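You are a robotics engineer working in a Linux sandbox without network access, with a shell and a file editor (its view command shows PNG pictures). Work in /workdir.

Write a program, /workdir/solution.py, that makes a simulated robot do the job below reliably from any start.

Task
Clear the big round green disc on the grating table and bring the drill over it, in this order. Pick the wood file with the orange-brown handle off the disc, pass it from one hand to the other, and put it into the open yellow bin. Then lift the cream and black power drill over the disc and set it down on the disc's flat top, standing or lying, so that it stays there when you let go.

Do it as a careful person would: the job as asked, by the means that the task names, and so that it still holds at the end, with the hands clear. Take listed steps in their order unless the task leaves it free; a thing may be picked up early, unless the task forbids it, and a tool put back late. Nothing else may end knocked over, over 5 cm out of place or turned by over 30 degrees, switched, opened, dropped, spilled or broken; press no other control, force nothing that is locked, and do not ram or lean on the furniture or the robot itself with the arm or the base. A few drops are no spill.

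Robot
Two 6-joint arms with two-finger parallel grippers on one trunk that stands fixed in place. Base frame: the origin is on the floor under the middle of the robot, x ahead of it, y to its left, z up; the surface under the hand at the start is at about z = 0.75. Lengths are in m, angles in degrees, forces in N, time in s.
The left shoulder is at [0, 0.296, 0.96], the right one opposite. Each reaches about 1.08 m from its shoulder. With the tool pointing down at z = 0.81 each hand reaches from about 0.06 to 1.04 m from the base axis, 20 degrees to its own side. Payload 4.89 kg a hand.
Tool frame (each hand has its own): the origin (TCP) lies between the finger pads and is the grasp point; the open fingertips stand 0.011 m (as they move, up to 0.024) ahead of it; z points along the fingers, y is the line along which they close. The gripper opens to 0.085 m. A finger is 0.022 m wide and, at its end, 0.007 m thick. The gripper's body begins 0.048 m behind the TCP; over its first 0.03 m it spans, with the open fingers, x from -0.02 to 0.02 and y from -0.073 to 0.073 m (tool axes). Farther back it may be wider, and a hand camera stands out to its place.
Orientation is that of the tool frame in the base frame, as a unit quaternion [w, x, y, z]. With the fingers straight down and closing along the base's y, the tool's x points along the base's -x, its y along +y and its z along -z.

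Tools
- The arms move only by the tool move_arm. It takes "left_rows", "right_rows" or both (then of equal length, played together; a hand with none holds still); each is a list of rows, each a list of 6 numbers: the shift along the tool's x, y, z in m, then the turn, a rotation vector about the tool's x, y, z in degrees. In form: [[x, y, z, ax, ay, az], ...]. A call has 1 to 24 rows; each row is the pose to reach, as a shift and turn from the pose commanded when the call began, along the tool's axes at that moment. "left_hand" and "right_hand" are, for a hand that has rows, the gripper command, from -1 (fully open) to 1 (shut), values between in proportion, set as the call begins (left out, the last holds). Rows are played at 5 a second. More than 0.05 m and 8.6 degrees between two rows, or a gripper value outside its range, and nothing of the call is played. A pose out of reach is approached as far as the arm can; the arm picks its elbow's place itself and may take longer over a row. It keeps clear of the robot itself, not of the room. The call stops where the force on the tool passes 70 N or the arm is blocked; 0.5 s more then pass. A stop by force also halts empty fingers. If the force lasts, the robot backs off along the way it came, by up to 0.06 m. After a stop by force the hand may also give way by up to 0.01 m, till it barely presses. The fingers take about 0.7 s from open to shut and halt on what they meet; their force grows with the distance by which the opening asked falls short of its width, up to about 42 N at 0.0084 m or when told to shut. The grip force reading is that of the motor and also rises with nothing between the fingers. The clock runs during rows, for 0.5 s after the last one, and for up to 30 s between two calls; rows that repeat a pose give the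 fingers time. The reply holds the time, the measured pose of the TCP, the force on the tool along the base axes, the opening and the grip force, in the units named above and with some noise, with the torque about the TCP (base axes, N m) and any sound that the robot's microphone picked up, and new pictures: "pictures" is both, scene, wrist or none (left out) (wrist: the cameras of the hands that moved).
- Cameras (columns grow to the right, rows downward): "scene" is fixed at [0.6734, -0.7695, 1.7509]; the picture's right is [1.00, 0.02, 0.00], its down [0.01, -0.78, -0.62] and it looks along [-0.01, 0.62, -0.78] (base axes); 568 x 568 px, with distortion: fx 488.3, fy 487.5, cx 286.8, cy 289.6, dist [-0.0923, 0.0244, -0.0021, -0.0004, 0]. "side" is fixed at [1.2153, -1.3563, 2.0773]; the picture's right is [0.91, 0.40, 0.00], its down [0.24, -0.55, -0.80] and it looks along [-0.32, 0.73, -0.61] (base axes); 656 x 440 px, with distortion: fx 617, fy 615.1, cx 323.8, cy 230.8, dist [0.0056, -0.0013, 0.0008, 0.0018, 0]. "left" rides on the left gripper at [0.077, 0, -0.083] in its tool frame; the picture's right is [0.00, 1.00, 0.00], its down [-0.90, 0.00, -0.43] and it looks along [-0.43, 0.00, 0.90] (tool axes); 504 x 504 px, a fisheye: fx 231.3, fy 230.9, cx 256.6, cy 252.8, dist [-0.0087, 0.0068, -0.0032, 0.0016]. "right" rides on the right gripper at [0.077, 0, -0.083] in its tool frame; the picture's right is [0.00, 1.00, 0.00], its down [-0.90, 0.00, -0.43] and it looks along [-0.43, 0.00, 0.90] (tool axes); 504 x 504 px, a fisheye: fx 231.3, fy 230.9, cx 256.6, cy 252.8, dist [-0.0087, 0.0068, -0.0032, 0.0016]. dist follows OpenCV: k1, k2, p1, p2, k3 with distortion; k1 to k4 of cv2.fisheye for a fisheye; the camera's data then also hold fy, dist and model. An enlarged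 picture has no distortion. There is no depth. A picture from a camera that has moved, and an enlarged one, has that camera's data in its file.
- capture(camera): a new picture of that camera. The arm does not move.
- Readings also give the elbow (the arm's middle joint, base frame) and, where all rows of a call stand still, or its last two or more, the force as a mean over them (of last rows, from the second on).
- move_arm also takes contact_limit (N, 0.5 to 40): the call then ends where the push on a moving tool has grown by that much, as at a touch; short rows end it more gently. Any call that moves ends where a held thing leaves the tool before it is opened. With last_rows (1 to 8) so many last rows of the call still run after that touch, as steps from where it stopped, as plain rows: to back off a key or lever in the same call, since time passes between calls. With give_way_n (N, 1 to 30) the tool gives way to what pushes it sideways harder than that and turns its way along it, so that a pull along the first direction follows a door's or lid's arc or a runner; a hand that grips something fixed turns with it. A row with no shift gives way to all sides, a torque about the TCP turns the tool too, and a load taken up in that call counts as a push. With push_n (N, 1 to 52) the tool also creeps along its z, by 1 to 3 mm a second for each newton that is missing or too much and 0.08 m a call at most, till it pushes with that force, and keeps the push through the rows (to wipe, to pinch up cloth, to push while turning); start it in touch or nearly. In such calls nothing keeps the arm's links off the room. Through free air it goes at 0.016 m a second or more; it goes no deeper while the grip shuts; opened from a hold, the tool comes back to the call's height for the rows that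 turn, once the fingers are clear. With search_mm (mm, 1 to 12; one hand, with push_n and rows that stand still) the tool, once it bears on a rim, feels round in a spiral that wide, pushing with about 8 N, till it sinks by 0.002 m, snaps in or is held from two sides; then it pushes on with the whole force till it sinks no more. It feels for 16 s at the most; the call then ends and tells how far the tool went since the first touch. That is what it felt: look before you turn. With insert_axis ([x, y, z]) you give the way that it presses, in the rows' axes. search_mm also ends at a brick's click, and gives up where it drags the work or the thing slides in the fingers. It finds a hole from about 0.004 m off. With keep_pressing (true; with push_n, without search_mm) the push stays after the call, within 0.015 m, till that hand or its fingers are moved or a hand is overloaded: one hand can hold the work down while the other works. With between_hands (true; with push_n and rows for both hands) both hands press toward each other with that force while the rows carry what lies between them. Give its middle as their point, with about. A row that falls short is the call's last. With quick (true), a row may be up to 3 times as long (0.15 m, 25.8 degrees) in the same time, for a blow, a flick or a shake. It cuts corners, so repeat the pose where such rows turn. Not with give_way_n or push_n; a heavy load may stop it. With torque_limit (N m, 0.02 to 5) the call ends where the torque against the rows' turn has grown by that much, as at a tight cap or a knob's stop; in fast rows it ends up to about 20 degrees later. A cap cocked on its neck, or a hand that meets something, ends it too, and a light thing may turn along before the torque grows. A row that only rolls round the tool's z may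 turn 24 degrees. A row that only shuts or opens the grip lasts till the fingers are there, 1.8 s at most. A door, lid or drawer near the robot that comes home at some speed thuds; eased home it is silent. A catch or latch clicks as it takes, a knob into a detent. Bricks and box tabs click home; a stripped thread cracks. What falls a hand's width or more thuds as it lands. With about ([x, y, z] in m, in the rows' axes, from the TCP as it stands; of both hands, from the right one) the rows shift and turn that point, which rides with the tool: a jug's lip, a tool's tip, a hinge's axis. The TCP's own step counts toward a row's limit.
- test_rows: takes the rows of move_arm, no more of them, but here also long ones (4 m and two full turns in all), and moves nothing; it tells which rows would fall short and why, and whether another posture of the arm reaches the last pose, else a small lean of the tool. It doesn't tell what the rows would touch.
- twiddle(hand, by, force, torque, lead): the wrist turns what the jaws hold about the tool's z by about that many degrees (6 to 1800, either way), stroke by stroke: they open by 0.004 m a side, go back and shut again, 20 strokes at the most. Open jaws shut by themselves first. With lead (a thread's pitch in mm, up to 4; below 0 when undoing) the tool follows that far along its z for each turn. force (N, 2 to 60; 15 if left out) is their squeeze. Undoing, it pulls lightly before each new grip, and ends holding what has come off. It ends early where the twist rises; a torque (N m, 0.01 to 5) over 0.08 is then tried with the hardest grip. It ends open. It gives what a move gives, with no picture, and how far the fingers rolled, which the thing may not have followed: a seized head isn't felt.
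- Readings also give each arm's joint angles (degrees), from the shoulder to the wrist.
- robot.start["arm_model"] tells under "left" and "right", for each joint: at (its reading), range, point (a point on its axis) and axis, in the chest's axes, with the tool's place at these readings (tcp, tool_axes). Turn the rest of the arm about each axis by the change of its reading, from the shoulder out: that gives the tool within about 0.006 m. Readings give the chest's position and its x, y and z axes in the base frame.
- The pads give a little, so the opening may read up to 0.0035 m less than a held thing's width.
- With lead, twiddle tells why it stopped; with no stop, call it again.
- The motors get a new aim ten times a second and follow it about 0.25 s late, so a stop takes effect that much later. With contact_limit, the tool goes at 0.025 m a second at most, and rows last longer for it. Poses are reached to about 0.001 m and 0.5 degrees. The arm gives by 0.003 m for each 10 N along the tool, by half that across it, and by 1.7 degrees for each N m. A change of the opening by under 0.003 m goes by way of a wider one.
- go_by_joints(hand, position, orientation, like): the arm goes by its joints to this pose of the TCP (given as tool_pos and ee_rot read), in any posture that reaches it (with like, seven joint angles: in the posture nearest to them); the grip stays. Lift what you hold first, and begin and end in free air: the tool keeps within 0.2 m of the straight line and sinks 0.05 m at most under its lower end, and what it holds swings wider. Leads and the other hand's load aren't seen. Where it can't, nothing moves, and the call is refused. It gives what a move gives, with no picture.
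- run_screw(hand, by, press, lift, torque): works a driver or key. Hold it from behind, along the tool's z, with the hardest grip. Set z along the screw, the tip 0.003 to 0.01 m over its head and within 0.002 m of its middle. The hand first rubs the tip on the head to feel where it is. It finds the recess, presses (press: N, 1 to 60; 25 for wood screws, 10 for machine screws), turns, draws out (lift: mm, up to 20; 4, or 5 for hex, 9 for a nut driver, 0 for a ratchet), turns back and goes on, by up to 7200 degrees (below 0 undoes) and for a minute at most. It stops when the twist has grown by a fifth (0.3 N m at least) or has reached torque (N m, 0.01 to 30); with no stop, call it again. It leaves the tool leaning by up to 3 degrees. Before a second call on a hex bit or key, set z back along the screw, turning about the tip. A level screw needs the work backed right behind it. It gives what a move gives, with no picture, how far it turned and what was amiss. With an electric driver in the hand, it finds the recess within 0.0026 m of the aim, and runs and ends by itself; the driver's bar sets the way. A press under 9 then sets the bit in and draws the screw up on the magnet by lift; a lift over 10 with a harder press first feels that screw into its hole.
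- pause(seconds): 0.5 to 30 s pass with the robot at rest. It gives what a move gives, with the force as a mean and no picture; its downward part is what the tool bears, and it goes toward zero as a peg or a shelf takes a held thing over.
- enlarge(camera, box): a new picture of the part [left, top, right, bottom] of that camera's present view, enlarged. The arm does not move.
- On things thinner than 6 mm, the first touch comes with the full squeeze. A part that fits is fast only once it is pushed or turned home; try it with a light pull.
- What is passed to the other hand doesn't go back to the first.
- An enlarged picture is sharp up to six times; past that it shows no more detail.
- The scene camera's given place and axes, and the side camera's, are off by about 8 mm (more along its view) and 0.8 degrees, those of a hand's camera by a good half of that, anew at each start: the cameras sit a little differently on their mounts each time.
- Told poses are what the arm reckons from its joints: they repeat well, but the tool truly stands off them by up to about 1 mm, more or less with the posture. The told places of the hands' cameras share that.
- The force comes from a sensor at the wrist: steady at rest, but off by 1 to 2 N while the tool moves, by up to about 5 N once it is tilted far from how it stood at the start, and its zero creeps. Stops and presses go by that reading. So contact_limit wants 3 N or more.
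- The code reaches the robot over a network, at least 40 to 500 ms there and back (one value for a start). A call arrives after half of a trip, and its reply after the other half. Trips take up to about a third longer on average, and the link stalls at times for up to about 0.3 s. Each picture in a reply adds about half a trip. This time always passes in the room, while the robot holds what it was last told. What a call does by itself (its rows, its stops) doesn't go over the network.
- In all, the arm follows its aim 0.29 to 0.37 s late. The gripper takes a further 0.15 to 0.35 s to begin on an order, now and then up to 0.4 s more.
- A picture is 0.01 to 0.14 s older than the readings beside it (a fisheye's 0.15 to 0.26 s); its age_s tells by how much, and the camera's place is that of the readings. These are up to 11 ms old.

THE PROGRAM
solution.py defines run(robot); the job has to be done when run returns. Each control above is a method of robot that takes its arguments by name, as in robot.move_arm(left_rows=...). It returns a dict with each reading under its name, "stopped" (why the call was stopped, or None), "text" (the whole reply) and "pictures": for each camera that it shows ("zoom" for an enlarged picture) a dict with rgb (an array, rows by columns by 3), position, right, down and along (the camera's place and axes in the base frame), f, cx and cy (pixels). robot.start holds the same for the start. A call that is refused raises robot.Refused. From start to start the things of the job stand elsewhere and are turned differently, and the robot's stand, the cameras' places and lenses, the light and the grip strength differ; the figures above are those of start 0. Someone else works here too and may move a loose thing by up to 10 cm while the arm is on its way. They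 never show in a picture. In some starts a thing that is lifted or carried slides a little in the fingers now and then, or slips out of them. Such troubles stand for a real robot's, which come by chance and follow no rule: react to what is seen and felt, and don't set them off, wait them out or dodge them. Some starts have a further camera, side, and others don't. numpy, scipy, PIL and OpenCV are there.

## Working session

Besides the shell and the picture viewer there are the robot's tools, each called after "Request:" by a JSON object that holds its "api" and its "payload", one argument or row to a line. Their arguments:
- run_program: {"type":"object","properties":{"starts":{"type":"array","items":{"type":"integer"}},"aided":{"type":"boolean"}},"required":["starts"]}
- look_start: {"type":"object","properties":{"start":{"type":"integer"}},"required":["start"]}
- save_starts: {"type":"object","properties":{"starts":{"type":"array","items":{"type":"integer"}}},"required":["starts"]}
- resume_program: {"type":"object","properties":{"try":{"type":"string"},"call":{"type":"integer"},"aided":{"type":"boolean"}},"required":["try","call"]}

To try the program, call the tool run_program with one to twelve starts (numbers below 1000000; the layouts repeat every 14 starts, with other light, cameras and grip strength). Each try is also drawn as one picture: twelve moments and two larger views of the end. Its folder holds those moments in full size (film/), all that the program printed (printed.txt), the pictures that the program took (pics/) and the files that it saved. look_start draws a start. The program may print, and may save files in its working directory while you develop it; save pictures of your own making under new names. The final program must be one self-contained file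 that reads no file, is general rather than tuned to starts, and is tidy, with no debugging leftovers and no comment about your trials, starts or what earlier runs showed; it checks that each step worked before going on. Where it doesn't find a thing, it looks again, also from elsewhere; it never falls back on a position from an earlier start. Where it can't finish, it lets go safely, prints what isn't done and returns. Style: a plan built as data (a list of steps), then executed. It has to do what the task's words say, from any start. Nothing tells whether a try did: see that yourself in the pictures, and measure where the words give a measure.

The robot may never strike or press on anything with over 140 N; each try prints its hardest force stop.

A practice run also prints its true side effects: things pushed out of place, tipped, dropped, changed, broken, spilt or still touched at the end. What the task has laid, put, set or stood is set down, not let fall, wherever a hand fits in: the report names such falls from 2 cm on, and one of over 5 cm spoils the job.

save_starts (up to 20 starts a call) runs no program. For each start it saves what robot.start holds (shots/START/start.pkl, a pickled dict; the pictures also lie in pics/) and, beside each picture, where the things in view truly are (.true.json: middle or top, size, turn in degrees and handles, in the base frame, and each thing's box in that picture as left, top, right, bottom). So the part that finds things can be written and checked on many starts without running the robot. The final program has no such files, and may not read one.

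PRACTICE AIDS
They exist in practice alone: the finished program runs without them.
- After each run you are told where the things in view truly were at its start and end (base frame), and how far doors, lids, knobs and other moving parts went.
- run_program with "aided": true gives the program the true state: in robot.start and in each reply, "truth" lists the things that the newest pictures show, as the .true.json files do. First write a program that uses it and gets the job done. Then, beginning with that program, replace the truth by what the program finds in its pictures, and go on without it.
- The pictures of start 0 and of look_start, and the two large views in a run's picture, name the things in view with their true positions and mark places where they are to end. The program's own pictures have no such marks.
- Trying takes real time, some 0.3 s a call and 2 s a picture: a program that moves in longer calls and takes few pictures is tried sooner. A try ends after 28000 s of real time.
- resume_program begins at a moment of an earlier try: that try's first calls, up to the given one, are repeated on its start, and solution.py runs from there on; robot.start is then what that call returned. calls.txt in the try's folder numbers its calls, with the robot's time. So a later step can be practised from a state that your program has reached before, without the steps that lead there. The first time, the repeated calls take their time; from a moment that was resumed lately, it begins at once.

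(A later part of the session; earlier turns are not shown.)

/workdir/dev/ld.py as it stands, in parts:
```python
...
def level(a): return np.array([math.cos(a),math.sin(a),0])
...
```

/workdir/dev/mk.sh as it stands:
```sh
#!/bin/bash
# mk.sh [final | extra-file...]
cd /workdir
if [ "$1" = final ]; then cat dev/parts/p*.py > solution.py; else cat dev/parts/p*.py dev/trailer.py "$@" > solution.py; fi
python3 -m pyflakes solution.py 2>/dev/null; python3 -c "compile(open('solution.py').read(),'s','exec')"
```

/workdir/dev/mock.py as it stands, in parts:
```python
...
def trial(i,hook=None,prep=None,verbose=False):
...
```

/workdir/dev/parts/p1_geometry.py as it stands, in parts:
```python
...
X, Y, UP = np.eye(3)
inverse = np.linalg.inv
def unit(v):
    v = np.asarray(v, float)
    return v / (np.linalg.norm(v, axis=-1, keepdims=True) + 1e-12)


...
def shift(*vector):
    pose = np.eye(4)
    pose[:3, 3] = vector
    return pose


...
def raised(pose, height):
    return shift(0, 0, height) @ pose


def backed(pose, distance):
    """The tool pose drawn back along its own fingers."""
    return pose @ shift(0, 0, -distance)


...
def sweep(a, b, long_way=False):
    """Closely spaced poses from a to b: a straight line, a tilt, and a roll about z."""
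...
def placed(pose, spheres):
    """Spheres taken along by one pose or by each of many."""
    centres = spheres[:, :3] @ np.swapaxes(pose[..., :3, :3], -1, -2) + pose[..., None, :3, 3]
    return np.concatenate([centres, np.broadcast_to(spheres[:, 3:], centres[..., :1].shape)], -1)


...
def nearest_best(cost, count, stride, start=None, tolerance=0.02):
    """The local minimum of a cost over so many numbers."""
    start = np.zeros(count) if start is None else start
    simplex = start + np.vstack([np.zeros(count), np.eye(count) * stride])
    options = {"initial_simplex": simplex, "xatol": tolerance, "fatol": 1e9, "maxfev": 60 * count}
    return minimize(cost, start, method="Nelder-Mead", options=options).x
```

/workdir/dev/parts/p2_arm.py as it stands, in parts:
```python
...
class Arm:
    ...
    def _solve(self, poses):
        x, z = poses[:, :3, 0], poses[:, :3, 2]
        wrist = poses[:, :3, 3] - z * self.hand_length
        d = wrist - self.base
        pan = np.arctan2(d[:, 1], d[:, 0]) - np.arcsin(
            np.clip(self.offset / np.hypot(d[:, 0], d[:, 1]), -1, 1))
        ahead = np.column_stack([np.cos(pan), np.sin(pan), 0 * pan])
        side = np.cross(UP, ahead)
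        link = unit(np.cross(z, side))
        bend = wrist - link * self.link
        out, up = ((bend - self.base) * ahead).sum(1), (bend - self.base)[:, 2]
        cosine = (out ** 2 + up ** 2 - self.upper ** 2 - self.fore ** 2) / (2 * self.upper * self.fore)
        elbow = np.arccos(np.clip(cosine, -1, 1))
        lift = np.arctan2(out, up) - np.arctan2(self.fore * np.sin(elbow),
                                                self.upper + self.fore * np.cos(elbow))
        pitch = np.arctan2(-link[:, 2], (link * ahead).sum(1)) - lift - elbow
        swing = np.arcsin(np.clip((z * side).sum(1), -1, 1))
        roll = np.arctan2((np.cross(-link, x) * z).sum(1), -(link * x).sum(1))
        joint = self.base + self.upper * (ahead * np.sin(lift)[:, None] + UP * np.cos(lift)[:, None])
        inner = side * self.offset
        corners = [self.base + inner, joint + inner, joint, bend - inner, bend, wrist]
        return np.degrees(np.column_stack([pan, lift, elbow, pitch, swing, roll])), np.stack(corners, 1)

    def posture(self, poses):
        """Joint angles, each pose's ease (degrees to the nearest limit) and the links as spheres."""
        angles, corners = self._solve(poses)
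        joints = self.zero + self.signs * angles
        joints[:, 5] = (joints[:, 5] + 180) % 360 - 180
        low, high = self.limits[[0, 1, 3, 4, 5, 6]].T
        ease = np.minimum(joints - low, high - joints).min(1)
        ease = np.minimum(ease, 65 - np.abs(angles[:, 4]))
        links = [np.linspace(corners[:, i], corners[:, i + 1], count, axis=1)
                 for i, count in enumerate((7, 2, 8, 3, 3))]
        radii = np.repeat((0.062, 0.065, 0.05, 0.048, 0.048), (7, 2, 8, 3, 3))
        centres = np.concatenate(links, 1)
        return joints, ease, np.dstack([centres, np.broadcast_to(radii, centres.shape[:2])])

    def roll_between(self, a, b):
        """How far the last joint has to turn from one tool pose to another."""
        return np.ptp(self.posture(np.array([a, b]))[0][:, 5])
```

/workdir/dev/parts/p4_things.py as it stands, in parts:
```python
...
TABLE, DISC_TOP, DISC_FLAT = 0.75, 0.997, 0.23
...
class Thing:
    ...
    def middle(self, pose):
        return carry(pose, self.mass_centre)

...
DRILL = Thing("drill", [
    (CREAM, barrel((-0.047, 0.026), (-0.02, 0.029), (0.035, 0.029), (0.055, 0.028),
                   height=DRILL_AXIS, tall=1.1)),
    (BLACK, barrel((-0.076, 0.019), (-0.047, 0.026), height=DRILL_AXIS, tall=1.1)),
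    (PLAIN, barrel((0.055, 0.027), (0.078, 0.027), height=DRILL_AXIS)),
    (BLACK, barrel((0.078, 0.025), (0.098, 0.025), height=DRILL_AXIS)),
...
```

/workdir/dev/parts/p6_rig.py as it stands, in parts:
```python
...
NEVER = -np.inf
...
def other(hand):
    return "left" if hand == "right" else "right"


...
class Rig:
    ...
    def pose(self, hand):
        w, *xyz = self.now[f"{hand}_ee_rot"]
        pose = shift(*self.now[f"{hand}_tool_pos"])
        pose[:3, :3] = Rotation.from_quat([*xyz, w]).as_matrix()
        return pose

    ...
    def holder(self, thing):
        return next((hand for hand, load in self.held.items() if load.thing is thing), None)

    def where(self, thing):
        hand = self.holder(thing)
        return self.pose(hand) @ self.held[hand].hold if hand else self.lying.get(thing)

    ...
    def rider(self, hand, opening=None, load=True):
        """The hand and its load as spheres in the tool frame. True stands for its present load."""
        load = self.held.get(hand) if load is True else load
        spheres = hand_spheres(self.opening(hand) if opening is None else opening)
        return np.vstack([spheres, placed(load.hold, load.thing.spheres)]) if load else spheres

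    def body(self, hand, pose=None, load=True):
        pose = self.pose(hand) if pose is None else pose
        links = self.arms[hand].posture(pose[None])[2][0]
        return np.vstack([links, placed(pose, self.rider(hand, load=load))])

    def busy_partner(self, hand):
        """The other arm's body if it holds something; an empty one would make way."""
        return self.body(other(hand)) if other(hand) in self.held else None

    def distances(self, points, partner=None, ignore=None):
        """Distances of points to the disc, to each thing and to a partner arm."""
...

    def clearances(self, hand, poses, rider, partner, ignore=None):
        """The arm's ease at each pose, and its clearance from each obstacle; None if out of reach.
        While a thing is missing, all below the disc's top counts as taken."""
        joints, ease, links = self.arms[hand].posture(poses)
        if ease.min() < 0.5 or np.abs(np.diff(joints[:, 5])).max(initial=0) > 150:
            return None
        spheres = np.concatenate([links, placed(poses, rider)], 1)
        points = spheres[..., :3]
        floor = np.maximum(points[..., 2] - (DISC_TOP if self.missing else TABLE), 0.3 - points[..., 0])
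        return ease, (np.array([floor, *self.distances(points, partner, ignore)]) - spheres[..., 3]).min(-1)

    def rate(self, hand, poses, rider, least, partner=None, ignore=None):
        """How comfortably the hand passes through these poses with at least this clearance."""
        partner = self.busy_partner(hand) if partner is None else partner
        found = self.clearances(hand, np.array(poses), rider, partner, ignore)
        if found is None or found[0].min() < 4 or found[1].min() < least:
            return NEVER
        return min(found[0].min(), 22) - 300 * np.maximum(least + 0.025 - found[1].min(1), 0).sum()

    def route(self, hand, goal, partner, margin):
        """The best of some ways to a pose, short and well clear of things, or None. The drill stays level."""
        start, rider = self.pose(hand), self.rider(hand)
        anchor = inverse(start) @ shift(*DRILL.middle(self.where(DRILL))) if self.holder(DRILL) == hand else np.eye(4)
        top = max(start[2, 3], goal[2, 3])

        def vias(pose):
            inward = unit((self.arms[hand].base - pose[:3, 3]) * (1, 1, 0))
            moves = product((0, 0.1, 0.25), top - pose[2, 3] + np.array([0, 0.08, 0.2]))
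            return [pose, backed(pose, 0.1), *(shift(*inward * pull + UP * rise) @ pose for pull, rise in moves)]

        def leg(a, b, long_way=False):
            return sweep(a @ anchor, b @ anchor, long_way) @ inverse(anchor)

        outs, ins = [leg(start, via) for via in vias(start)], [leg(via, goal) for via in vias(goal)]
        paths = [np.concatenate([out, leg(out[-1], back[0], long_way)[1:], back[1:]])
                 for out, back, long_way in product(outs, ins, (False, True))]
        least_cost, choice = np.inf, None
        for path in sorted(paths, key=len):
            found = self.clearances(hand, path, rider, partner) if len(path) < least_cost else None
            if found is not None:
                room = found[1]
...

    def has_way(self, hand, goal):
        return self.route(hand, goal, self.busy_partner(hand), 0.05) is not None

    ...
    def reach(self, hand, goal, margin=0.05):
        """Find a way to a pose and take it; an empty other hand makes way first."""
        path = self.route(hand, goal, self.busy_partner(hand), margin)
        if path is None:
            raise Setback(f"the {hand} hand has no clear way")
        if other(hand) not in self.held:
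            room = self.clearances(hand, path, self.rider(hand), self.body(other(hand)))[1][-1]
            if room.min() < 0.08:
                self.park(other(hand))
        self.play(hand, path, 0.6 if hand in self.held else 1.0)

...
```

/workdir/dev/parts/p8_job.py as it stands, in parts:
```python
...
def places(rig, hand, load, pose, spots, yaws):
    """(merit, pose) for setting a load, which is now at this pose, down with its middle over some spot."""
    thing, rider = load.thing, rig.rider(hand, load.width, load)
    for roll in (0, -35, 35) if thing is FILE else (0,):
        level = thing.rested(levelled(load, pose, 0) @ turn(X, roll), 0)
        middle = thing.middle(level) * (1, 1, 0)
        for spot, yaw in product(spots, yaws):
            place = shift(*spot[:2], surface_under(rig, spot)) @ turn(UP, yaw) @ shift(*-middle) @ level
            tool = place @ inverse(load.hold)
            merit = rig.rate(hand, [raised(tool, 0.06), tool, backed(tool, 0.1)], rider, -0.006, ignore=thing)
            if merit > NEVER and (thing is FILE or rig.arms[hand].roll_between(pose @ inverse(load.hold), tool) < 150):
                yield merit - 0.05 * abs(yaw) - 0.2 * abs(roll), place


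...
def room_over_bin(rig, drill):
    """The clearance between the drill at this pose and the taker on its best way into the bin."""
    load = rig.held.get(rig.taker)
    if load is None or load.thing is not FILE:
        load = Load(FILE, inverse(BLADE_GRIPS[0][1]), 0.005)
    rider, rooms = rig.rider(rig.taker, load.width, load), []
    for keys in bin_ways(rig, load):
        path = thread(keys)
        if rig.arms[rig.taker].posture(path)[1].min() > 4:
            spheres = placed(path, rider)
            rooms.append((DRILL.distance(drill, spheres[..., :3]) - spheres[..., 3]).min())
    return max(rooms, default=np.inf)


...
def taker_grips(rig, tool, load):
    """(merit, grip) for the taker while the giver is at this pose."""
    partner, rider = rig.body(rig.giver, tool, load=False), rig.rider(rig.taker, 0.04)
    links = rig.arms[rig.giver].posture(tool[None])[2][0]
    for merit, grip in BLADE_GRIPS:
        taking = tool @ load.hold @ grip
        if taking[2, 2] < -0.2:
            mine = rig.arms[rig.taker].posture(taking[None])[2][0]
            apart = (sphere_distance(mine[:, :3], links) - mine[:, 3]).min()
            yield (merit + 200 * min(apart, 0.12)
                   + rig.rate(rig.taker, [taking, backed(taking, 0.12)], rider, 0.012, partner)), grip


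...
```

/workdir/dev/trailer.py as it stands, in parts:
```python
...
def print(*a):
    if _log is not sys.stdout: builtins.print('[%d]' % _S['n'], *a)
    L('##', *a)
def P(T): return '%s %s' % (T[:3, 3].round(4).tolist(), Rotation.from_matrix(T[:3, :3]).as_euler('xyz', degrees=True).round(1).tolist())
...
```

```bash
cd /workdir/dev; cat > t31.py <<'E'
exec(open('mock.py').read().split("if __name__")[0])
class Stop(BaseException): pass
_sd=set_down; cnt=[0]
def set_down(rig,hand,poses,hover):
    cnt[0]+=1
    if cnt[0]<2: return _sd(rig,hand,poses,hover)
    poses=list(poses); pr=lambda *a: builtins.print(*a,file=sys.stderr)
    pr(len(poses),hand,P(rig.pose(hand)),P(rig.held[hand].hold)); pr(rig.arms[hand].posture(rig.pose(hand)[None])[:2], rig.arms[hand].limits)
    for p in poses[:3]:
        g=raised(p@inverse(rig.held[hand].hold),hover); pr(P(p),P(g),rig.arms[hand].posture(g[None])[:2])
    for h in (0,0.03,0.06,0.1,0.15,0.2,0.25,0.3):
        g=raised(rig.pose(hand),h); pr(h,rig.arms[hand].posture(g[None])[1], rig.clearances(hand,g[None],rig.rider(hand),None))
    raise Stop
try: trial(5)
except Stop: pass
E
python3 t31.py
```

```text
76 right [0.8983, 0.028, 0.9784] [-180.0, -25.0, -0.0] [-0.05, 0.0, 0.2011] [-180.0, 25.0, -180.0]
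(array([[  22.379,   59.941,   32.211,  115.473,   99.262, -159.542]]), array([15.458])) [[-170.  170.]
 [ -95.  112.]
 [   0.    0.]
 [   2.  164.]
 [ -66.  273.]
 [-170.  170.]
 [-175.  175.]]
[0.7831, -0.367, 0.997] [-0.0, 0.0, 150.0] [0.7487, -0.3472, 1.2554] [-180.0, -25.0, -30.0] (array([[  -0.954,   16.37 ,   63.457,  102.001,  101.843, -153.289]]), array([21.711]))
[0.7796, -0.3716, 0.997] [-0.0, 0.0, 135.0] [0.7515, -0.3435, 1.2554] [-180.0, -25.0, -45.0] (array([[   1.371,   19.928,   57.614,   95.373,  107.816, -136.451]]), array([38.549]))
[0.775, -0.3751, 0.997] [-0.0, 0.0, 120.0] [0.7552, -0.3407, 1.2554] [-180.0, -25.0, -60.0] (array([[   2.999,   24.682,   49.348,   85.979,  112.123, -119.352]]), array([42.88]))
0 [15.458] (array([15.458]), array([[0.024],
       [0.063],
       [0.136],
       [0.017]]))
0.03 [15.458] (array([15.458]), array([[0.054],
       [0.063],
       [0.142],
       [0.017]]))
0.06 [15.458] (array([15.458]), array([[0.084],
       [0.063],
       [0.154],
       [0.017]]))
0.1 [3.772] (array([3.772]), array([[0.124],
       [0.067],
       [0.175],
       [0.017]]))
0.15 [-2.013] None
0.2 [-2.013] None
0.25 [-2.013] None
0.3 [-2.013] None
```

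```bash
cd /workdir/dev; cat > ed.py <<'E'
def sub(f,a,b):
    f='/workdir/dev/parts/'+f
    s=open(f).read(); assert s.count(a)==1,(f,a,s.count(a)); open(f,'w').write(s.replace(a,b))
def cut(f,a,b,new):
    """replace from the start of a up to (not including) b"""
    f='/workdir/dev/parts/'+f
    s=open(f).read(); assert s.count(a)==1,(f,a,s.count(a)); i=s.index(a); j=s.index(b,i+1) if b else len(s); open(f,'w').write(s[:i]+new+s[j:])
E
python3 - <<'E'
exec(open('/workdir/dev/ed.py').read())
sub('p2_arm.py','''        elbow = np.arccos(np.clip(cosine, -1, 1))
''','''        elbow = np.arccos(np.clip(cosine, -1, 1)) - 3 * np.maximum(cosine - 1, 0)
''')
sub('p2_arm.py','''        """Joint angles, each pose's ease (degrees to the nearest limit) and the links as spheres."""
''','''        """Along a path: joint angles, ease (degrees to the nearest limit) and the links as spheres."""
''')
sub('p2_arm.py','''        ease = np.minimum(ease, 65 - np.abs(angles[:, 4]))
''','''        ease = np.minimum(ease, 65 - np.abs(angles[:, 4]))
        ease[1:][np.abs(np.diff(joints[:, 5])) > 150] = -90
''')
cut('p2_arm.py','''
    def roll_between''',None,'\n\n')
sub('p8_job.py','''rig.arms[hand].roll_between(pose @ inverse(load.hold), tool) < 150)''','''rig.arms[hand].ease([pose @ inverse(load.hold), tool]) > 0)''')
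sub('p2_arm.py','''        return joints, ease, np.dstack([centres, np.broadcast_to(radii, centres.shape[:2])])
''','''        return joints, ease, np.dstack([centres, np.broadcast_to(radii, centres.shape[:2])])

    def ease(self, poses):
        return self.posture(np.array(poses))[1].min()

    def links(self, pose):
        return self.posture(pose[None])[2][0]
''')
sub('p8_job.py','''        if rig.arms[rig.taker].posture(path)[1].min() > 4:''','''        if rig.arms[rig.taker].ease(path) > 4:''')
sub('p8_job.py','''    links = rig.arms[rig.giver].posture(tool[None])[2][0]''','''    links = rig.arms[rig.giver].links(tool)''')
sub('p8_job.py','''rig.arms[rig.taker].posture(taking[None])[2][0]''','''rig.arms[rig.taker].links(taking)''')
sub('p6_rig.py','''        links = self.arms[hand].posture(pose[None])[2][0]
        return np.vstack([links, placed(pose, self.rider(hand, load=load))])''','''        return np.vstack([self.arms[hand].links(pose), placed(pose, self.rider(hand, load=load))])''')
cut('p6_rig.py','    def clearances(','    def has_way(','''    def clearances(self, hand, poses, rider, partner, ignore=None):
        """The clearance from each obstacle at each pose. While a thing is missing, all below the
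        disc's top counts as taken."""
        spheres = np.concatenate([self.arms[hand].posture(poses)[2], placed(poses, rider)], 1)
        points = spheres[..., :3]
        floor = np.maximum(points[..., 2] - (DISC_TOP if self.missing else TABLE), 0.3 - points[..., 0])
        return (np.array([floor, *self.distances(points, partner, ignore)]) - spheres[..., 3]).min(-1)

    def rate(self, hand, poses, rider, least, partner=None, ignore=None):
        """How comfortably the hand passes through these poses with at least this clearance."""
        ease = self.arms[hand].ease(poses)
        if ease < 4:
            return NEVER
        partner = self.busy_partner(hand) if partner is None else partner
        spare = self.clearances(hand, np.array(poses), rider, partner, ignore).min(1) - least
        return min(ease, 22) - 300 * np.maximum(0.025 - spare, 0).sum() if spare.min() > 0 else NEVER

    def drafts(self, hand, goal):
        """Plain ways to a pose, the shortest first: out, across and in. The drill stays level."""
        start = self.pose(hand)
        anchor = inverse(start) @ shift(*DRILL.middle(self.where(DRILL))) if self.holder(DRILL) == hand else np.eye(4)
        top = max(start[2, 3], goal[2, 3])

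        def vias(pose):
            inward = unit((self.arms[hand].base - pose[:3, 3]) * (1, 1, 0))
            moves = product((0, 0.1, 0.25), top - pose[2, 3] + np.array([0, 0.08, 0.2]))
            return [pose, backed(pose, 0.1), *(shift(*inward * pull + UP * rise) @ pose for pull, rise in moves)]

        def leg(a, b, long_way=False):
            return sweep(a @ anchor, b @ anchor, long_way) @ inverse(anchor)

        outs, ins = [leg(start, via) for via in vias(start)], [leg(via, goal) for via in vias(goal)]
        return sorted((np.concatenate([out, leg(out[-1], back[0], long_way)[1:], back[1:]])
                       for out, back, long_way in product(outs, ins, (False, True))), key=len)

    def route(self, hand, goal, partner, margin):
        """A way to a pose that is short, within reach and well clear of things, or None."""
        rider = self.rider(hand)
        ends = self.clearances(hand, np.array([self.pose(hand), goal]), rider, partner).min(1, keepdims=True)
        bearable = np.minimum(ends - 0.003, margin / 3)

        def judge(path, limit=np.inf):
            """Whether the path is barred, and its cost."""
            ease = self.arms[hand].posture(path)[1]
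            cost = len(path) + 0.2 * (np.maximum(8 - ease, 0) ** 2).sum()
            if cost > limit:
                return True, np.inf
            room = self.clearances(hand, path, rider, partner)
            return ease.min() < 0.5 or (room < bearable).any(), cost + 20 * (np.maximum(1 - room / margin, 0) ** 2).sum()

        verdict, best = (True, np.inf), None
        for path in self.drafts(hand, goal):
            verdict, best = min((verdict, best), (judge(path, np.inf if verdict[0] else verdict[1]), path),
                                key=lambda entry: entry[0])
        if verdict[0] or (self.clearances(hand, best, rider, partner) < 0.7 * np.minimum(ends, margin)).any():
            path = relaxed(best, lambda each: judge(each)[1])
            verdict, best = min((verdict, best), (judge(path), path), key=lambda entry: entry[0])
        return None if verdict[0] else best

''')
sub('p6_rig.py','''self.body(other(hand)))[1][-1]''','''self.body(other(hand)))[-1]''')
sub('p1_geometry.py','''    return minimize(cost, start, method="Nelder-Mead", options=options).x
''','''    return minimize(cost, start, method="Nelder-Mead", options=options).x


def relaxed(path, cost):
    """The path bent smoothly between its ends so as to lower a cost."""
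    waves = np.sin(np.linspace(0, math.pi, len(path))[:, None] * np.arange(1, 7))

    def bent(sizes):
        poses = path.copy()
        poses[:, :3, 3] += waves @ sizes.reshape(-1, 3) * 0.02
        return poses

    def total(sizes):
        return cost(bent(sizes)) + (np.diff(bent(sizes)[:, :3, 3] / 0.02, axis=0) ** 2).sum()

    return bent(minimize(total, np.zeros(3 * waves.shape[1]), method="L-BFGS-B", options={"maxiter": 25}).x)
''')
E
tail -22 parts/p2_arm.py; python3 mock.py 5 0 6 13
```

```text
    def posture(self, poses):
        """Along a path: joint angles, ease (degrees to the nearest limit) and the links as spheres."""
        angles, corners = self._solve(poses)
        joints = self.zero + self.signs * angles
        joints[:, 5] = (joints[:, 5] + 180) % 360 - 180
        low, high = self.limits[[0, 1, 3, 4, 5, 6]].T
        ease = np.minimum(joints - low, high - joints).min(1)
        ease = np.minimum(ease, 65 - np.abs(angles[:, 4]))
        ease[1:][np.abs(np.diff(joints[:, 5])) > 150] = -90
        links = [np.linspace(corners[:, i], corners[:, i + 1], count, axis=1)
                 for i, count in enumerate((7, 2, 8, 3, 3))]
        radii = np.repeat((0.062, 0.065, 0.05, 0.048, 0.048), (7, 2, 8, 3, 3))
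        centres = np.concatenate(links, 1)
        return joints, ease, np.dstack([centres, np.broadcast_to(radii, centres.shape[:2])])

    def ease(self, poses):
        return self.posture(np.array(poses))[1].min()

    def links(self, pose):
        return self.posture(pose[None])[2][0]


5 t231 cpu20 calls103 pics35 ROOM ease7@90 disc-3@96 arm14@58 file8@74 bin2@71 drill8@37 ['rel drill -5', 'rel file 9', 'rel drill -5'] []
0 t176 cpu6 calls82 pics29  ease18@68 disc-3@75 arm14@37 file8@53 bin2@50 drill12@64 ['rel file 9', 'rel drill -5'] []
6 t179 cpu6 calls80 pics28  ease14@63 disc-3@73 arm14@36 file8@52 bin2@49 drill12@63 ['rel file 9', 'rel drill -5'] []
13 t191 cpu6 calls85 pics29  ease7@75 disc-3@78 arm14@38 file8@55 bin2@52 drill8@79 ['rel file 9', 'rel drill -5'] []
```

```bash
cd /workdir/dev; ./mk.sh
```

```text
(no output)
```

Request:
{"api": "run_program", "payload": {
  "starts": [29,30,31,32,33,34,35,36,37,38,39,41]
}}

```text
start 29: the program ran to its end; ended at 230 s after 85 calls; force stops 0; side effects: none; picture: runs/012_start29/film.png
truly, at the start (base frame, m): wood file middle [0.716, -0.386, 1.012], turned 123.0 degrees; parts bin middle [0.644, 0.217, 0.812], turned -179.0 degrees; power drill middle [0.938, 0.058, 0.888], turned 180.0 degrees; green disc top top [0.764, -0.406, 0.997], turned 0.0 degrees
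truly, at the end (base frame, m): wood file middle [0.644, 0.211, 0.767], turned -62.0 degrees; parts bin middle [0.644, 0.217, 0.812], turned -179.0 degrees; power drill middle [0.782, -0.422, 1.136], turned 135.0 degrees; green disc top top [0.764, -0.406, 0.997], turned 0.0 degrees; drill chuck middle [0.694, -0.334, 1.195], turned to -0.0 degrees (shut 0.0, open 360.0); drill torque collar middle [0.721, -0.36, 1.195], turned to 240.0 degrees (shut 0.0, open 240.0); drill speed switch middle [0.771, -0.411, 1.229], slid to 0.0 (shut 0.0, open 0.012); drill trigger middle [0.76, -0.4, 1.145], slid to -0.0 (shut 0.0, open 0.009); drill direction switch middle [0.772, -0.418, 1.163], slid to 0.005 (shut -0.005, open 0.005); battery release button middle [0.727, -0.367, 1.034], turned to -0.0 degrees (shut 0.0, open 12.0); drill battery middle [0.769, -0.409, 1.023], turned 135.0 degrees
truly, parts that move: drill chuck turns from 0 (shut) to 360 (open) degrees: 0 at the start, 0 to 0 on the way, -0 at the end; drill torque collar turns from 0 (shut) to 240 (open) degrees: 240 at the start, 240 to 240 on the way, 240 at the end; drill speed switch slides from 0 (shut) to 12 (open) mm: 0 at the start, 0 to 0 on the way, 0 at the end; drill trigger slides from 0 (shut) to 9 (open) mm: -0 at the start, -0 to -0 on the way, -0 at the end; drill direction switch slides from -5 (shut) to 5 (open) mm: 5 at the start, 5 to 5 on the way, 5 at the end; battery release button turns from 0 (shut) to 12 (open) degrees: -0 at the start, -0 to -0 on the way, -0 at the end
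[85] Done: the file is in the bin and the drill is on the disc.

start 30: the program ran to its end; ended at 206 s after 90 calls; force stops 0; side effects: none; picture: runs/012_start30/film.png
truly, at the start (base frame, m): wood file middle [0.575, -0.309, 1.012], turned 70.0 degrees; parts bin middle [0.578, 0.063, 0.812], turned 64.0 degrees; power drill middle [0.888, 0.058, 0.888], turned 180.0 degrees; green disc top top [0.714, -0.406, 0.997], turned 0.0 degrees
truly, at the end (base frame, m): wood file middle [0.581, 0.072, 0.767], turned 121.0 degrees; parts bin middle [0.578, 0.063, 0.812], turned 64.0 degrees; power drill middle [0.72, -0.422, 1.136], turned 135.0 degrees; green disc top top [0.714, -0.406, 0.997], turned 0.0 degrees; drill chuck middle [0.631, -0.334, 1.195], turned to -0.0 degrees (shut 0.0, open 360.0); drill torque collar middle [0.658, -0.36, 1.195], turned to 240.0 degrees (shut 0.0, open 240.0); drill speed switch middle [0.708, -0.41, 1.229], slid to 0.0 (shut 0.0, open 0.012); drill direction switch middle [0.709, -0.418, 1.163], slid to 0.005 (shut -0.005, open 0.005); drill trigger middle [0.697, -0.4, 1.145], slid to -0.0 (shut 0.0, open 0.009); battery release button middle [0.665, -0.367, 1.034], turned to -0.0 degrees (shut 0.0, open 12.0); drill battery middle [0.707, -0.409, 1.023], turned 135.0 degrees
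truly, parts that move: drill chuck turns from 0 (shut) to 360 (open) degrees: 0 at the start, 0 to 0 on the way, -0 at the end; drill torque collar turns from 0 (shut) to 240 (open) degrees: 240 at the start, 240 to 240 on the way, 240 at the end; drill speed switch slides from 0 (shut) to 12 (open) mm: 0 at the start, 0 to 0 on the way, 0 at the end; drill trigger slides from 0 (shut) to 9 (open) mm: -0 at the start, -0 to -0 on the way, -0 at the end; drill direction switch slides from -5 (shut) to 5 (open) mm: 5 at the start, 5 to 5 on the way, 5 at the end; battery release button turns from 0 (shut) to 12 (open) degrees: -0 at the start, -0 to -0 on the way, -0 at the end
[90] Done: the file is in the bin and the drill is on the disc.

start 31: the program ran to its end; ended at 794 s after 371 calls; force stops 0; side effects: none; picture: runs/012_start31/film.png
truly, at the start (base frame, m): wood file middle [0.625, -0.285, 1.012], turned 75.0 degrees; parts bin middle [0.845, 0.272, 0.812], turned 111.0 degrees; power drill middle [0.888, 0.058, 0.888], turned 180.0 degrees; green disc top top [0.714, -0.406, 0.997], turned 0.0 degrees; round green disc middle [0.715, -0.406, 0.888], turned 0.0 degrees
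truly, at the end (base frame, m): wood file middle [0.799, 0.213, 0.833], turned -168.0 degrees; parts bin middle [0.845, 0.271, 0.812], turned 111.0 degrees; power drill middle [0.888, 0.058, 0.888], turned 180.0 degrees; green disc top top [0.714, -0.406, 0.997], turned 0.0 degrees
truly, parts that move: drill chuck turns from 0 (shut) to 360 (open) degrees: 0 at the start, 0 to 0 on the way, 0 at the end; drill torque collar turns from 0 (shut) to 240 (open) degrees: 240 at the start, 240 to 240 on the way, 240 at the end; drill speed switch slides from 0 (shut) to 12 (open) mm: 0 at the start, 0 to 0 on the way, 0 at the end; drill trigger slides from 0 (shut) to 9 (open) mm: -0 at the start, -0 to -0 on the way, -0 at the end; drill direction switch slides from -5 (shut) to 5 (open) mm: 5 at the start, 5 to 5 on the way, 5 at the end; battery release button turns from 0 (shut) to 12 (open) degrees: -0 at the start, -0 to -0 on the way, -0 at the end
[52] Setback in 'put the file into the bin': the file slipped out of the left hand
[108] Setback in 'find the bin, the file and the drill': the file is not to be seen
[154] Setback in 'find the bin, the file and the drill': the file is not to be seen
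[207] Setback in 'find the bin, the file and the drill': the file is not to be seen
[262] Setback in 'find the bin, the file and the drill': the file is not to be seen
[316] Setback in 'find the bin, the file and the drill': the file is not to be seen
[368] Setback in 'find the bin, the file and the drill': the file is not to be seen
[371] Not done: find the bin, the file and the drill; make room over the bin; pick up the file; pass the file; put the file into the bin; set the drill on the disc; take the hands away

start 32: the program ran to its end; ended at 203 s after 87 calls; force stops 0; side effects: none; picture: runs/012_start32/film.png
truly, at the start (base frame, m): wood file middle [0.638, -0.351, 1.012], turned 172.0 degrees; parts bin middle [0.564, 0.249, 0.812], turned -175.0 degrees; power drill middle [0.888, 0.058, 0.888], turned 180.0 degrees; green disc top top [0.714, -0.406, 0.997], turned 0.0 degrees
truly, at the end (base frame, m): wood file middle [0.563, 0.248, 0.767], turned -112.0 degrees; parts bin middle [0.564, 0.249, 0.812], turned -175.0 degrees; power drill middle [0.732, -0.438, 1.136], turned 135.0 degrees; green disc top top [0.714, -0.406, 0.997], turned 0.0 degrees; drill chuck middle [0.644, -0.35, 1.195], turned to 0.0 degrees (shut 0.0, open 360.0); drill torque collar middle [0.67, -0.377, 1.195], turned to 240.0 degrees (shut 0.0, open 240.0); drill speed switch middle [0.721, -0.427, 1.229], slid to 0.0 (shut 0.0, open 0.012); drill trigger middle [0.71, -0.416, 1.145], slid to -0.0 (shut 0.0, open 0.009); drill direction switch middle [0.721, -0.435, 1.163], slid to 0.005 (shut -0.005, open 0.005); battery release button middle [0.677, -0.383, 1.034], turned to -0.0 degrees (shut 0.0, open 12.0); drill battery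 middle [0.719, -0.426, 1.023], turned 135.0 degrees
truly, parts that move: drill chuck turns from 0 (shut) to 360 (open) degrees: 0 at the start, 0 to 0 on the way, 0 at the end; drill torque collar turns from 0 (shut) to 240 (open) degrees: 240 at the start, 240 to 240 on the way, 240 at the end; drill speed switch slides from 0 (shut) to 12 (open) mm: 0 at the start, 0 to 0 on the way, 0 at the end; drill trigger slides from 0 (shut) to 9 (open) mm: -0 at the start, -0 to -0 on the way, -0 at the end; drill direction switch slides from -5 (shut) to 5 (open) mm: 5 at the start, 5 to 5 on the way, 5 at the end; battery release button turns from 0 (shut) to 12 (open) degrees: -0 at the start, -0 to -0 on the way, -0 at the end
[87] Done: the file is in the bin and the drill is on the disc.

start 33: the program ran to its end; ended at 280 s after 117 calls; force stops 0; side effects: none; picture: runs/012_start33/film.png
truly, at the start (base frame, m): wood file middle [0.701, -0.372, 1.012], turned 141.0 degrees; parts bin middle [0.738, 0.128, 0.812], turned -16.0 degrees; power drill middle [0.938, 0.108, 0.888], turned 180.0 degrees; green disc top top [0.764, -0.356, 0.997], turned 0.0 degrees
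truly, at the end (base frame, m): wood file middle [0.741, 0.133, 0.767], turned 47.0 degrees; parts bin middle [0.738, 0.128, 0.812], turned -16.0 degrees; power drill middle [0.779, -0.366, 1.136], turned 150.0 degrees; green disc top top [0.764, -0.356, 0.997], turned 0.0 degrees; drill chuck middle [0.671, -0.304, 1.195], turned to -0.0 degrees (shut 0.0, open 360.0); drill torque collar middle [0.704, -0.323, 1.195], turned to 240.0 degrees (shut 0.0, open 240.0); drill speed switch middle [0.765, -0.358, 1.229], slid to 0.0 (shut 0.0, open 0.012); drill trigger middle [0.752, -0.351, 1.145], slid to -0.0 (shut 0.0, open 0.009); drill direction switch middle [0.768, -0.366, 1.163], slid to 0.005 (shut -0.005, open 0.005); battery release button middle [0.712, -0.327, 1.034], turned to -0.0 degrees (shut 0.0, open 12.0); drill battery middle [0.763, -0.357, 1.023], turned 150.0 degrees
truly, parts that move: drill chuck turns from 0 (shut) to 360 (open) degrees: 0 at the start, 0 to 0 on the way, -0 at the end; drill torque collar turns from 0 (shut) to 240 (open) degrees: 240 at the start, 240 to 240 on the way, 240 at the end; drill speed switch slides from 0 (shut) to 12 (open) mm: 0 at the start, 0 to 0 on the way, 0 at the end; drill trigger slides from 0 (shut) to 9 (open) mm: -0 at the start, -0 to -0 on the way, -0 at the end; drill direction switch slides from -5 (shut) to 5 (open) mm: 5 at the start, 5 to 5 on the way, 5 at the end; battery release button turns from 0 (shut) to 12 (open) degrees: -0 at the start, -0 to -0 on the way, -0 at the end
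[117] Done: the file is in the bin and the drill is on the disc.

start 34: the program ran to its end; ended at 276 s after 107 calls; force stops 0; side effects: none; picture: runs/012_start34/film.png
truly, at the start (base frame, m): wood file middle [0.814, -0.579, 1.012], turned -97.0 degrees; parts bin middle [0.744, 0.23, 0.812], turned 159.0 degrees; power drill middle [0.938, 0.008, 0.888], turned 180.0 degrees; green disc top top [0.764, -0.456, 0.997], turned 0.0 degrees
truly, at the end (base frame, m): wood file middle [0.746, 0.227, 0.767], turned -138.0 degrees; parts bin middle [0.744, 0.23, 0.812], turned 159.0 degrees; power drill middle [0.779, -0.484, 1.136], turned 134.0 degrees; green disc top top [0.764, -0.456, 0.997], turned 0.0 degrees; drill chuck middle [0.692, -0.394, 1.195], turned to -0.0 degrees (shut 0.0, open 360.0); drill torque collar middle [0.718, -0.421, 1.195], turned to 240.0 degrees (shut 0.0, open 240.0); drill speed switch middle [0.767, -0.472, 1.229], slid to 0.0 (shut 0.0, open 0.012); drill trigger middle [0.757, -0.461, 1.145], slid to -0.0 (shut 0.0, open 0.009); drill direction switch middle [0.768, -0.48, 1.163], slid to 0.005 (shut -0.005, open 0.005); battery release button middle [0.725, -0.428, 1.034], turned to -0.0 degrees (shut 0.0, open 12.0); drill battery middle [0.766, -0.471, 1.023], turned 134.0 degrees
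truly, parts that move: drill chuck turns from 0 (shut) to 360 (open) degrees: 0 at the start, 0 to 0 on the way, -0 at the end; drill torque collar turns from 0 (shut) to 240 (open) degrees: 240 at the start, 240 to 240 on the way, 240 at the end; drill speed switch slides from 0 (shut) to 12 (open) mm: 0 at the start, 0 to 0 on the way, 0 at the end; drill trigger slides from 0 (shut) to 9 (open) mm: -0 at the start, -0 to -0 on the way, -0 at the end; drill direction switch slides from -5 (shut) to 5 (open) mm: 5 at the start, 5 to 5 on the way, 5 at the end; battery release button turns from 0 (shut) to 12 (open) degrees: -0 at the start, -0 to -0 on the way, -0 at the end
[24] Setback in 'pick up the file': the file is not where it was
[40] Setback in 'pick up the file': the file slipped out of the right hand
[107] Done: the file is in the bin and the drill is on the disc.

start 35: the program ran to its end; ended at 240 s after 97 calls; force stops 0; side effects: none; picture: runs/012_start35/film.png
truly, at the start (base frame, m): wood file middle [0.85, -0.334, 1.012], turned 83.0 degrees; parts bin middle [0.69, 0.39, 0.812], turned -120.0 degrees; power drill middle [0.938, 0.108, 0.888], turned 180.0 degrees; green disc top top [0.764, -0.356, 0.997], turned 0.0 degrees
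truly, at the end (base frame, m): wood file middle [0.688, 0.391, 0.763], turned -60.0 degrees; parts bin middle [0.689, 0.392, 0.812], turned -120.0 degrees; power drill middle [0.787, -0.37, 1.136], turned 150.0 degrees; green disc top top [0.764, -0.356, 0.997], turned 0.0 degrees; drill chuck middle [0.679, -0.307, 1.195], turned to 0.0 degrees (shut 0.0, open 360.0); drill torque collar middle [0.711, -0.326, 1.195], turned to 240.0 degrees (shut 0.0, open 240.0); drill speed switch middle [0.773, -0.362, 1.229], slid to 0.0 (shut 0.0, open 0.012); drill trigger middle [0.759, -0.354, 1.145], slid to -0.0 (shut 0.0, open 0.009); battery release button middle [0.719, -0.331, 1.034], turned to -0.0 degrees (shut 0.0, open 12.0); drill battery middle [0.771, -0.361, 1.023], turned 150.0 degrees
truly, parts that move: drill chuck turns from 0 (shut) to 360 (open) degrees: 0 at the start, 0 to 0 on the way, 0 at the end; drill torque collar turns from 0 (shut) to 240 (open) degrees: 240 at the start, 240 to 240 on the way, 240 at the end; drill speed switch slides from 0 (shut) to 12 (open) mm: 0 at the start, 0 to 0 on the way, 0 at the end; drill trigger slides from 0 (shut) to 9 (open) mm: -0 at the start, -0 to -0 on the way, -0 at the end; drill direction switch slides from -5 (shut) to 5 (open) mm: 5 at the start, 5 to 5 on the way, 5 at the end; battery release button turns from 0 (shut) to 12 (open) degrees: -0 at the start, -0 to -0 on the way, -0 at the end
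[29] Setback in 'pick up the file': the file is not where it was
[97] Done: the file is in the bin and the drill is on the disc.

start 36: the program ran to its end; ended at 150 s after 60 calls; force stops 0; side effects: none; picture: runs/012_start36/film.png
truly, at the start (base frame, m): wood file middle [0.836, -0.489, 1.012], turned -159.0 degrees; parts bin middle [0.805, 0.214, 0.812], turned 120.0 degrees; power drill middle [0.938, 0.008, 0.888], turned 180.0 degrees; green disc top top [0.764, -0.456, 0.997], turned 0.0 degrees
truly, at the end (base frame, m): wood file middle [0.762, -0.458, 1.012], turned -165.0 degrees; parts bin middle [0.805, 0.214, 0.812], turned 120.0 degrees; power drill middle [0.938, 0.008, 0.888], turned 180.0 degrees; green disc top top [0.764, -0.456, 0.997], turned 0.0 degrees
truly, parts that move: drill chuck turns from 0 (shut) to 360 (open) degrees: 0 at the start, 0 to 0 on the way, 0 at the end; drill torque collar turns from 0 (shut) to 240 (open) degrees: 240 at the start, 240 to 240 on the way, 240 at the end; drill speed switch slides from 0 (shut) to 12 (open) mm: 0 at the start, 0 to 0 on the way, 0 at the end; drill trigger slides from 0 (shut) to 9 (open) mm: -0 at the start, -0 to -0 on the way, -0 at the end; drill direction switch slides from -5 (shut) to 5 (open) mm: 5 at the start, 5 to 5 on the way, 5 at the end; battery release button turns from 0 (shut) to 12 (open) degrees: -0 at the start, -0 to -0 on the way, -0 at the end
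[38] Setback in 'pass the file': move_arm was refused: row 1 steps farther than a row can; nothing moved
[40] Setback in 'pass the file': move_arm was refused: row 1 steps farther than a row can; nothing moved
[42] Setback in 'pass the file': move_arm was refused: row 1 steps farther than a row can; nothing moved
[44] Setback in 'pass the file': move_arm was refused: row 1 steps farther than a row can; nothing moved
[46] Setback in 'pass the file': move_arm was refused: row 1 steps farther than a row can; nothing moved
[48] Setback in 'pass the file': the left hand was stopped: stopped in row 13 (left hand): the arm was blocked (arm near the robot's body); the commanded pose is now the measured one
[55] While letting go: the left hand fell short
[55] Not done: pass the file; put the file into the bin; set the drill on the disc; take the hands away

start 37: the program ran to its end; ended at 204 s after 86 calls; force stops 0; side effects: none; picture: runs/012_start37/film.png
truly, at the start (base frame, m): wood file middle [0.799, -0.48, 1.012], turned -3.0 degrees; parts bin middle [0.569, 0.338, 0.812], turned -86.0 degrees; power drill middle [0.888, 0.058, 0.888], turned 180.0 degrees; green disc top top [0.714, -0.406, 0.997], turned 0.0 degrees
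truly, at the end (base frame, m): wood file middle [0.573, 0.338, 0.767], turned 31.0 degrees; parts bin middle [0.569, 0.338, 0.812], turned -86.0 degrees; power drill middle [0.723, -0.427, 1.136], turned 135.0 degrees; green disc top top [0.714, -0.406, 0.997], turned 0.0 degrees; drill chuck middle [0.634, -0.339, 1.195], turned to -0.0 degrees (shut 0.0, open 360.0); drill torque collar middle [0.661, -0.365, 1.195], turned to 240.0 degrees (shut 0.0, open 240.0); drill speed switch middle [0.711, -0.415, 1.229], slid to 0.0 (shut 0.0, open 0.012); drill direction switch middle [0.712, -0.423, 1.163], slid to 0.005 (shut -0.005, open 0.005); drill trigger middle [0.701, -0.405, 1.145], slid to -0.0 (shut 0.0, open 0.009); battery release button middle [0.668, -0.372, 1.034], turned to -0.0 degrees (shut 0.0, open 12.0); drill battery middle [0.71, -0.414, 1.023], turned 135.0 degrees
truly, parts that move: drill chuck turns from 0 (shut) to 360 (open) degrees: 0 at the start, 0 to 0 on the way, -0 at the end; drill torque collar turns from 0 (shut) to 240 (open) degrees: 240 at the start, 240 to 240 on the way, 240 at the end; drill speed switch slides from 0 (shut) to 12 (open) mm: 0 at the start, 0 to 0 on the way, 0 at the end; drill trigger slides from 0 (shut) to 9 (open) mm: -0 at the start, -0 to -0 on the way, -0 at the end; drill direction switch slides from -5 (shut) to 5 (open) mm: 5 at the start, 5 to 5 on the way, 5 at the end; battery release button turns from 0 (shut) to 12 (open) degrees: -0 at the start, -0 to -0 on the way, -0 at the end
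[86] Done: the file is in the bin and the drill is on the disc.

start 38: the program ran to its end; ended at 225 s after 85 calls; force stops 0; side effects: none; picture: runs/012_start38/film.png
truly, at the start (base frame, m): wood file middle [0.614, -0.538, 1.011], turned -156.0 degrees; parts bin middle [0.519, 0.191, 0.812], turned -133.0 degrees; power drill middle [0.888, 0.058, 0.888], turned 180.0 degrees; green disc top top [0.714, -0.406, 0.997], turned 0.0 degrees
truly, at the end (base frame, m): wood file middle [0.521, 0.188, 0.767], turned -70.0 degrees; parts bin middle [0.519, 0.191, 0.812], turned -133.0 degrees; power drill middle [0.722, -0.423, 1.136], turned 135.0 degrees; green disc top top [0.714, -0.406, 0.997], turned 0.0 degrees; drill chuck middle [0.634, -0.335, 1.195], turned to -0.0 degrees (shut 0.0, open 360.0); drill torque collar middle [0.66, -0.362, 1.195], turned to 240.0 degrees (shut 0.0, open 240.0); drill speed switch middle [0.711, -0.412, 1.229], slid to 0.0 (shut 0.0, open 0.012); drill direction switch middle [0.711, -0.42, 1.163], slid to 0.005 (shut -0.005, open 0.005); drill trigger middle [0.7, -0.401, 1.145], slid to -0.0 (shut 0.0, open 0.009); battery release button middle [0.667, -0.368, 1.034], turned to -0.0 degrees (shut 0.0, open 12.0); drill battery middle [0.709, -0.411, 1.023], turned 135.0 degrees
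truly, parts that move: drill chuck turns from 0 (shut) to 360 (open) degrees: 0 at the start, 0 to 0 on the way, -0 at the end; drill torque collar turns from 0 (shut) to 240 (open) degrees: 240 at the start, 240 to 240 on the way, 240 at the end; drill speed switch slides from 0 (shut) to 12 (open) mm: 0 at the start, 0 to 0 on the way, 0 at the end; drill trigger slides from 0 (shut) to 9 (open) mm: -0 at the start, -0 to -0 on the way, -0 at the end; drill direction switch slides from -5 (shut) to 5 (open) mm: 5 at the start, 5 to 5 on the way, 5 at the end; battery release button turns from 0 (shut) to 12 (open) degrees: -0 at the start, -0 to -0 on the way, -0 at the end
[85] Done: the file is in the bin and the drill is on the disc.

start 39: the program ran to its end; ended at 189 s after 86 calls; force stops 0; side effects: none; picture: runs/012_start39/film.png
truly, at the start (base frame, m): wood file middle [0.742, -0.276, 1.012], turned -137.0 degrees; parts bin middle [0.649, 0.353, 0.812], turned 105.0 degrees; power drill middle [0.888, 0.058, 0.888], turned 180.0 degrees; green disc top top [0.714, -0.406, 0.997], turned 0.0 degrees
truly, at the end (base frame, m): wood file middle [0.65, 0.349, 0.768], turned -133.0 degrees; parts bin middle [0.649, 0.353, 0.812], turned 105.0 degrees; power drill middle [0.731, -0.419, 1.136], turned 135.0 degrees; green disc top top [0.714, -0.406, 0.997], turned 0.0 degrees; drill chuck middle [0.643, -0.331, 1.195], turned to -0.0 degrees (shut 0.0, open 360.0); drill torque collar middle [0.67, -0.358, 1.195], turned to 240.0 degrees (shut 0.0, open 240.0); drill speed switch middle [0.72, -0.408, 1.229], slid to 0.0 (shut 0.0, open 0.012); drill direction switch middle [0.721, -0.416, 1.163], slid to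 0.005 (shut -0.005, open 0.005); drill trigger middle [0.709, -0.397, 1.145], slid to -0.0 (shut 0.0, open 0.009); battery release button middle [0.676, -0.364, 1.034], turned to -0.0 degrees (shut 0.0, open 12.0); drill battery middle [0.719, -0.406, 1.023], turned 135.0 degrees
truly, parts that move: drill chuck turns from 0 (shut) to 360 (open) degrees: 0 at the start, 0 to 0 on the way, -0 at the end; drill torque collar turns from 0 (shut) to 240 (open) degrees: 240 at the start, 240 to 240 on the way, 240 at the end; drill speed switch slides from 0 (shut) to 12 (open) mm: 0 at the start, 0 to 0 on the way, 0 at the end; drill trigger slides from 0 (shut) to 9 (open) mm: -0 at the start, -0 to -0 on the way, -0 at the end; drill direction switch slides from -5 (shut) to 5 (open) mm: 5 at the start, 5 to 5 on the way, 5 at the end; battery release button turns from 0 (shut) to 12 (open) degrees: -0 at the start, -0 to -0 on the way, -0 at the end
[86] Done: the file is in the bin and the drill is on the disc.

start 41: the program ran to its end; ended at 235 s after 101 calls; force stops 0; side effects: none; picture: runs/012_start41/film.png
truly, at the start (base frame, m): wood file middle [0.758, -0.288, 1.012], turned 175.0 degrees; parts bin middle [0.795, 0.375, 0.812], turned 63.0 degrees; power drill middle [0.888, 0.158, 0.888], turned 180.0 degrees; green disc top top [0.714, -0.306, 0.997], turned 0.0 degrees; round green disc middle [0.715, -0.306, 0.888], turned 0.0 degrees; drill chuck middle [0.763, 0.158, 0.948], turned to 0.0 degrees (shut 0.0, open 360.0)
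truly, at the end (base frame, m): wood file middle [0.797, 0.378, 0.769], turned 123.0 degrees; parts bin middle [0.796, 0.376, 0.812], turned 62.0 degrees; power drill middle [0.724, -0.325, 1.136], turned 150.0 degrees; green disc top top [0.714, -0.306, 0.997], turned 0.0 degrees; drill chuck middle [0.616, -0.263, 1.195], turned to 0.0 degrees (shut 0.0, open 360.0); drill torque collar middle [0.648, -0.282, 1.195], turned to 240.0 degrees (shut 0.0, open 240.0); drill speed switch middle [0.71, -0.317, 1.229], slid to 0.0 (shut 0.0, open 0.012); drill trigger middle [0.697, -0.309, 1.145], slid to -0.0 (shut 0.0, open 0.009); drill direction switch middle [0.713, -0.324, 1.163], slid to 0.005 (shut -0.005, open 0.005); battery release button middle [0.656, -0.286, 1.034], turned to -0.0 degrees (shut 0.0, open 12.0); drill battery middle [0.708, -0.316, 1.023], turned 150.0 degrees
truly, parts that move: drill chuck turns from 0 (shut) to 360 (open) degrees: 0 at the start, 0 to 0 on the way, 0 at the end; drill torque collar turns from 0 (shut) to 240 (open) degrees: 240 at the start, 240 to 240 on the way, 240 at the end; drill speed switch slides from 0 (shut) to 12 (open) mm: 0 at the start, 0 to 0 on the way, 0 at the end; drill trigger slides from 0 (shut) to 9 (open) mm: -0 at the start, -0 to -0 on the way, -0 at the end; drill direction switch slides from -5 (shut) to 5 (open) mm: 5 at the start, 5 to 5 on the way, 5 at the end; battery release button turns from 0 (shut) to 12 (open) degrees: -0 at the start, -0 to -0 on the way, -0 at the end
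[29] Setback in 'pick up the file': the file is not where it was
[101] Done: the file is in the bin and the drill is on the disc.
```

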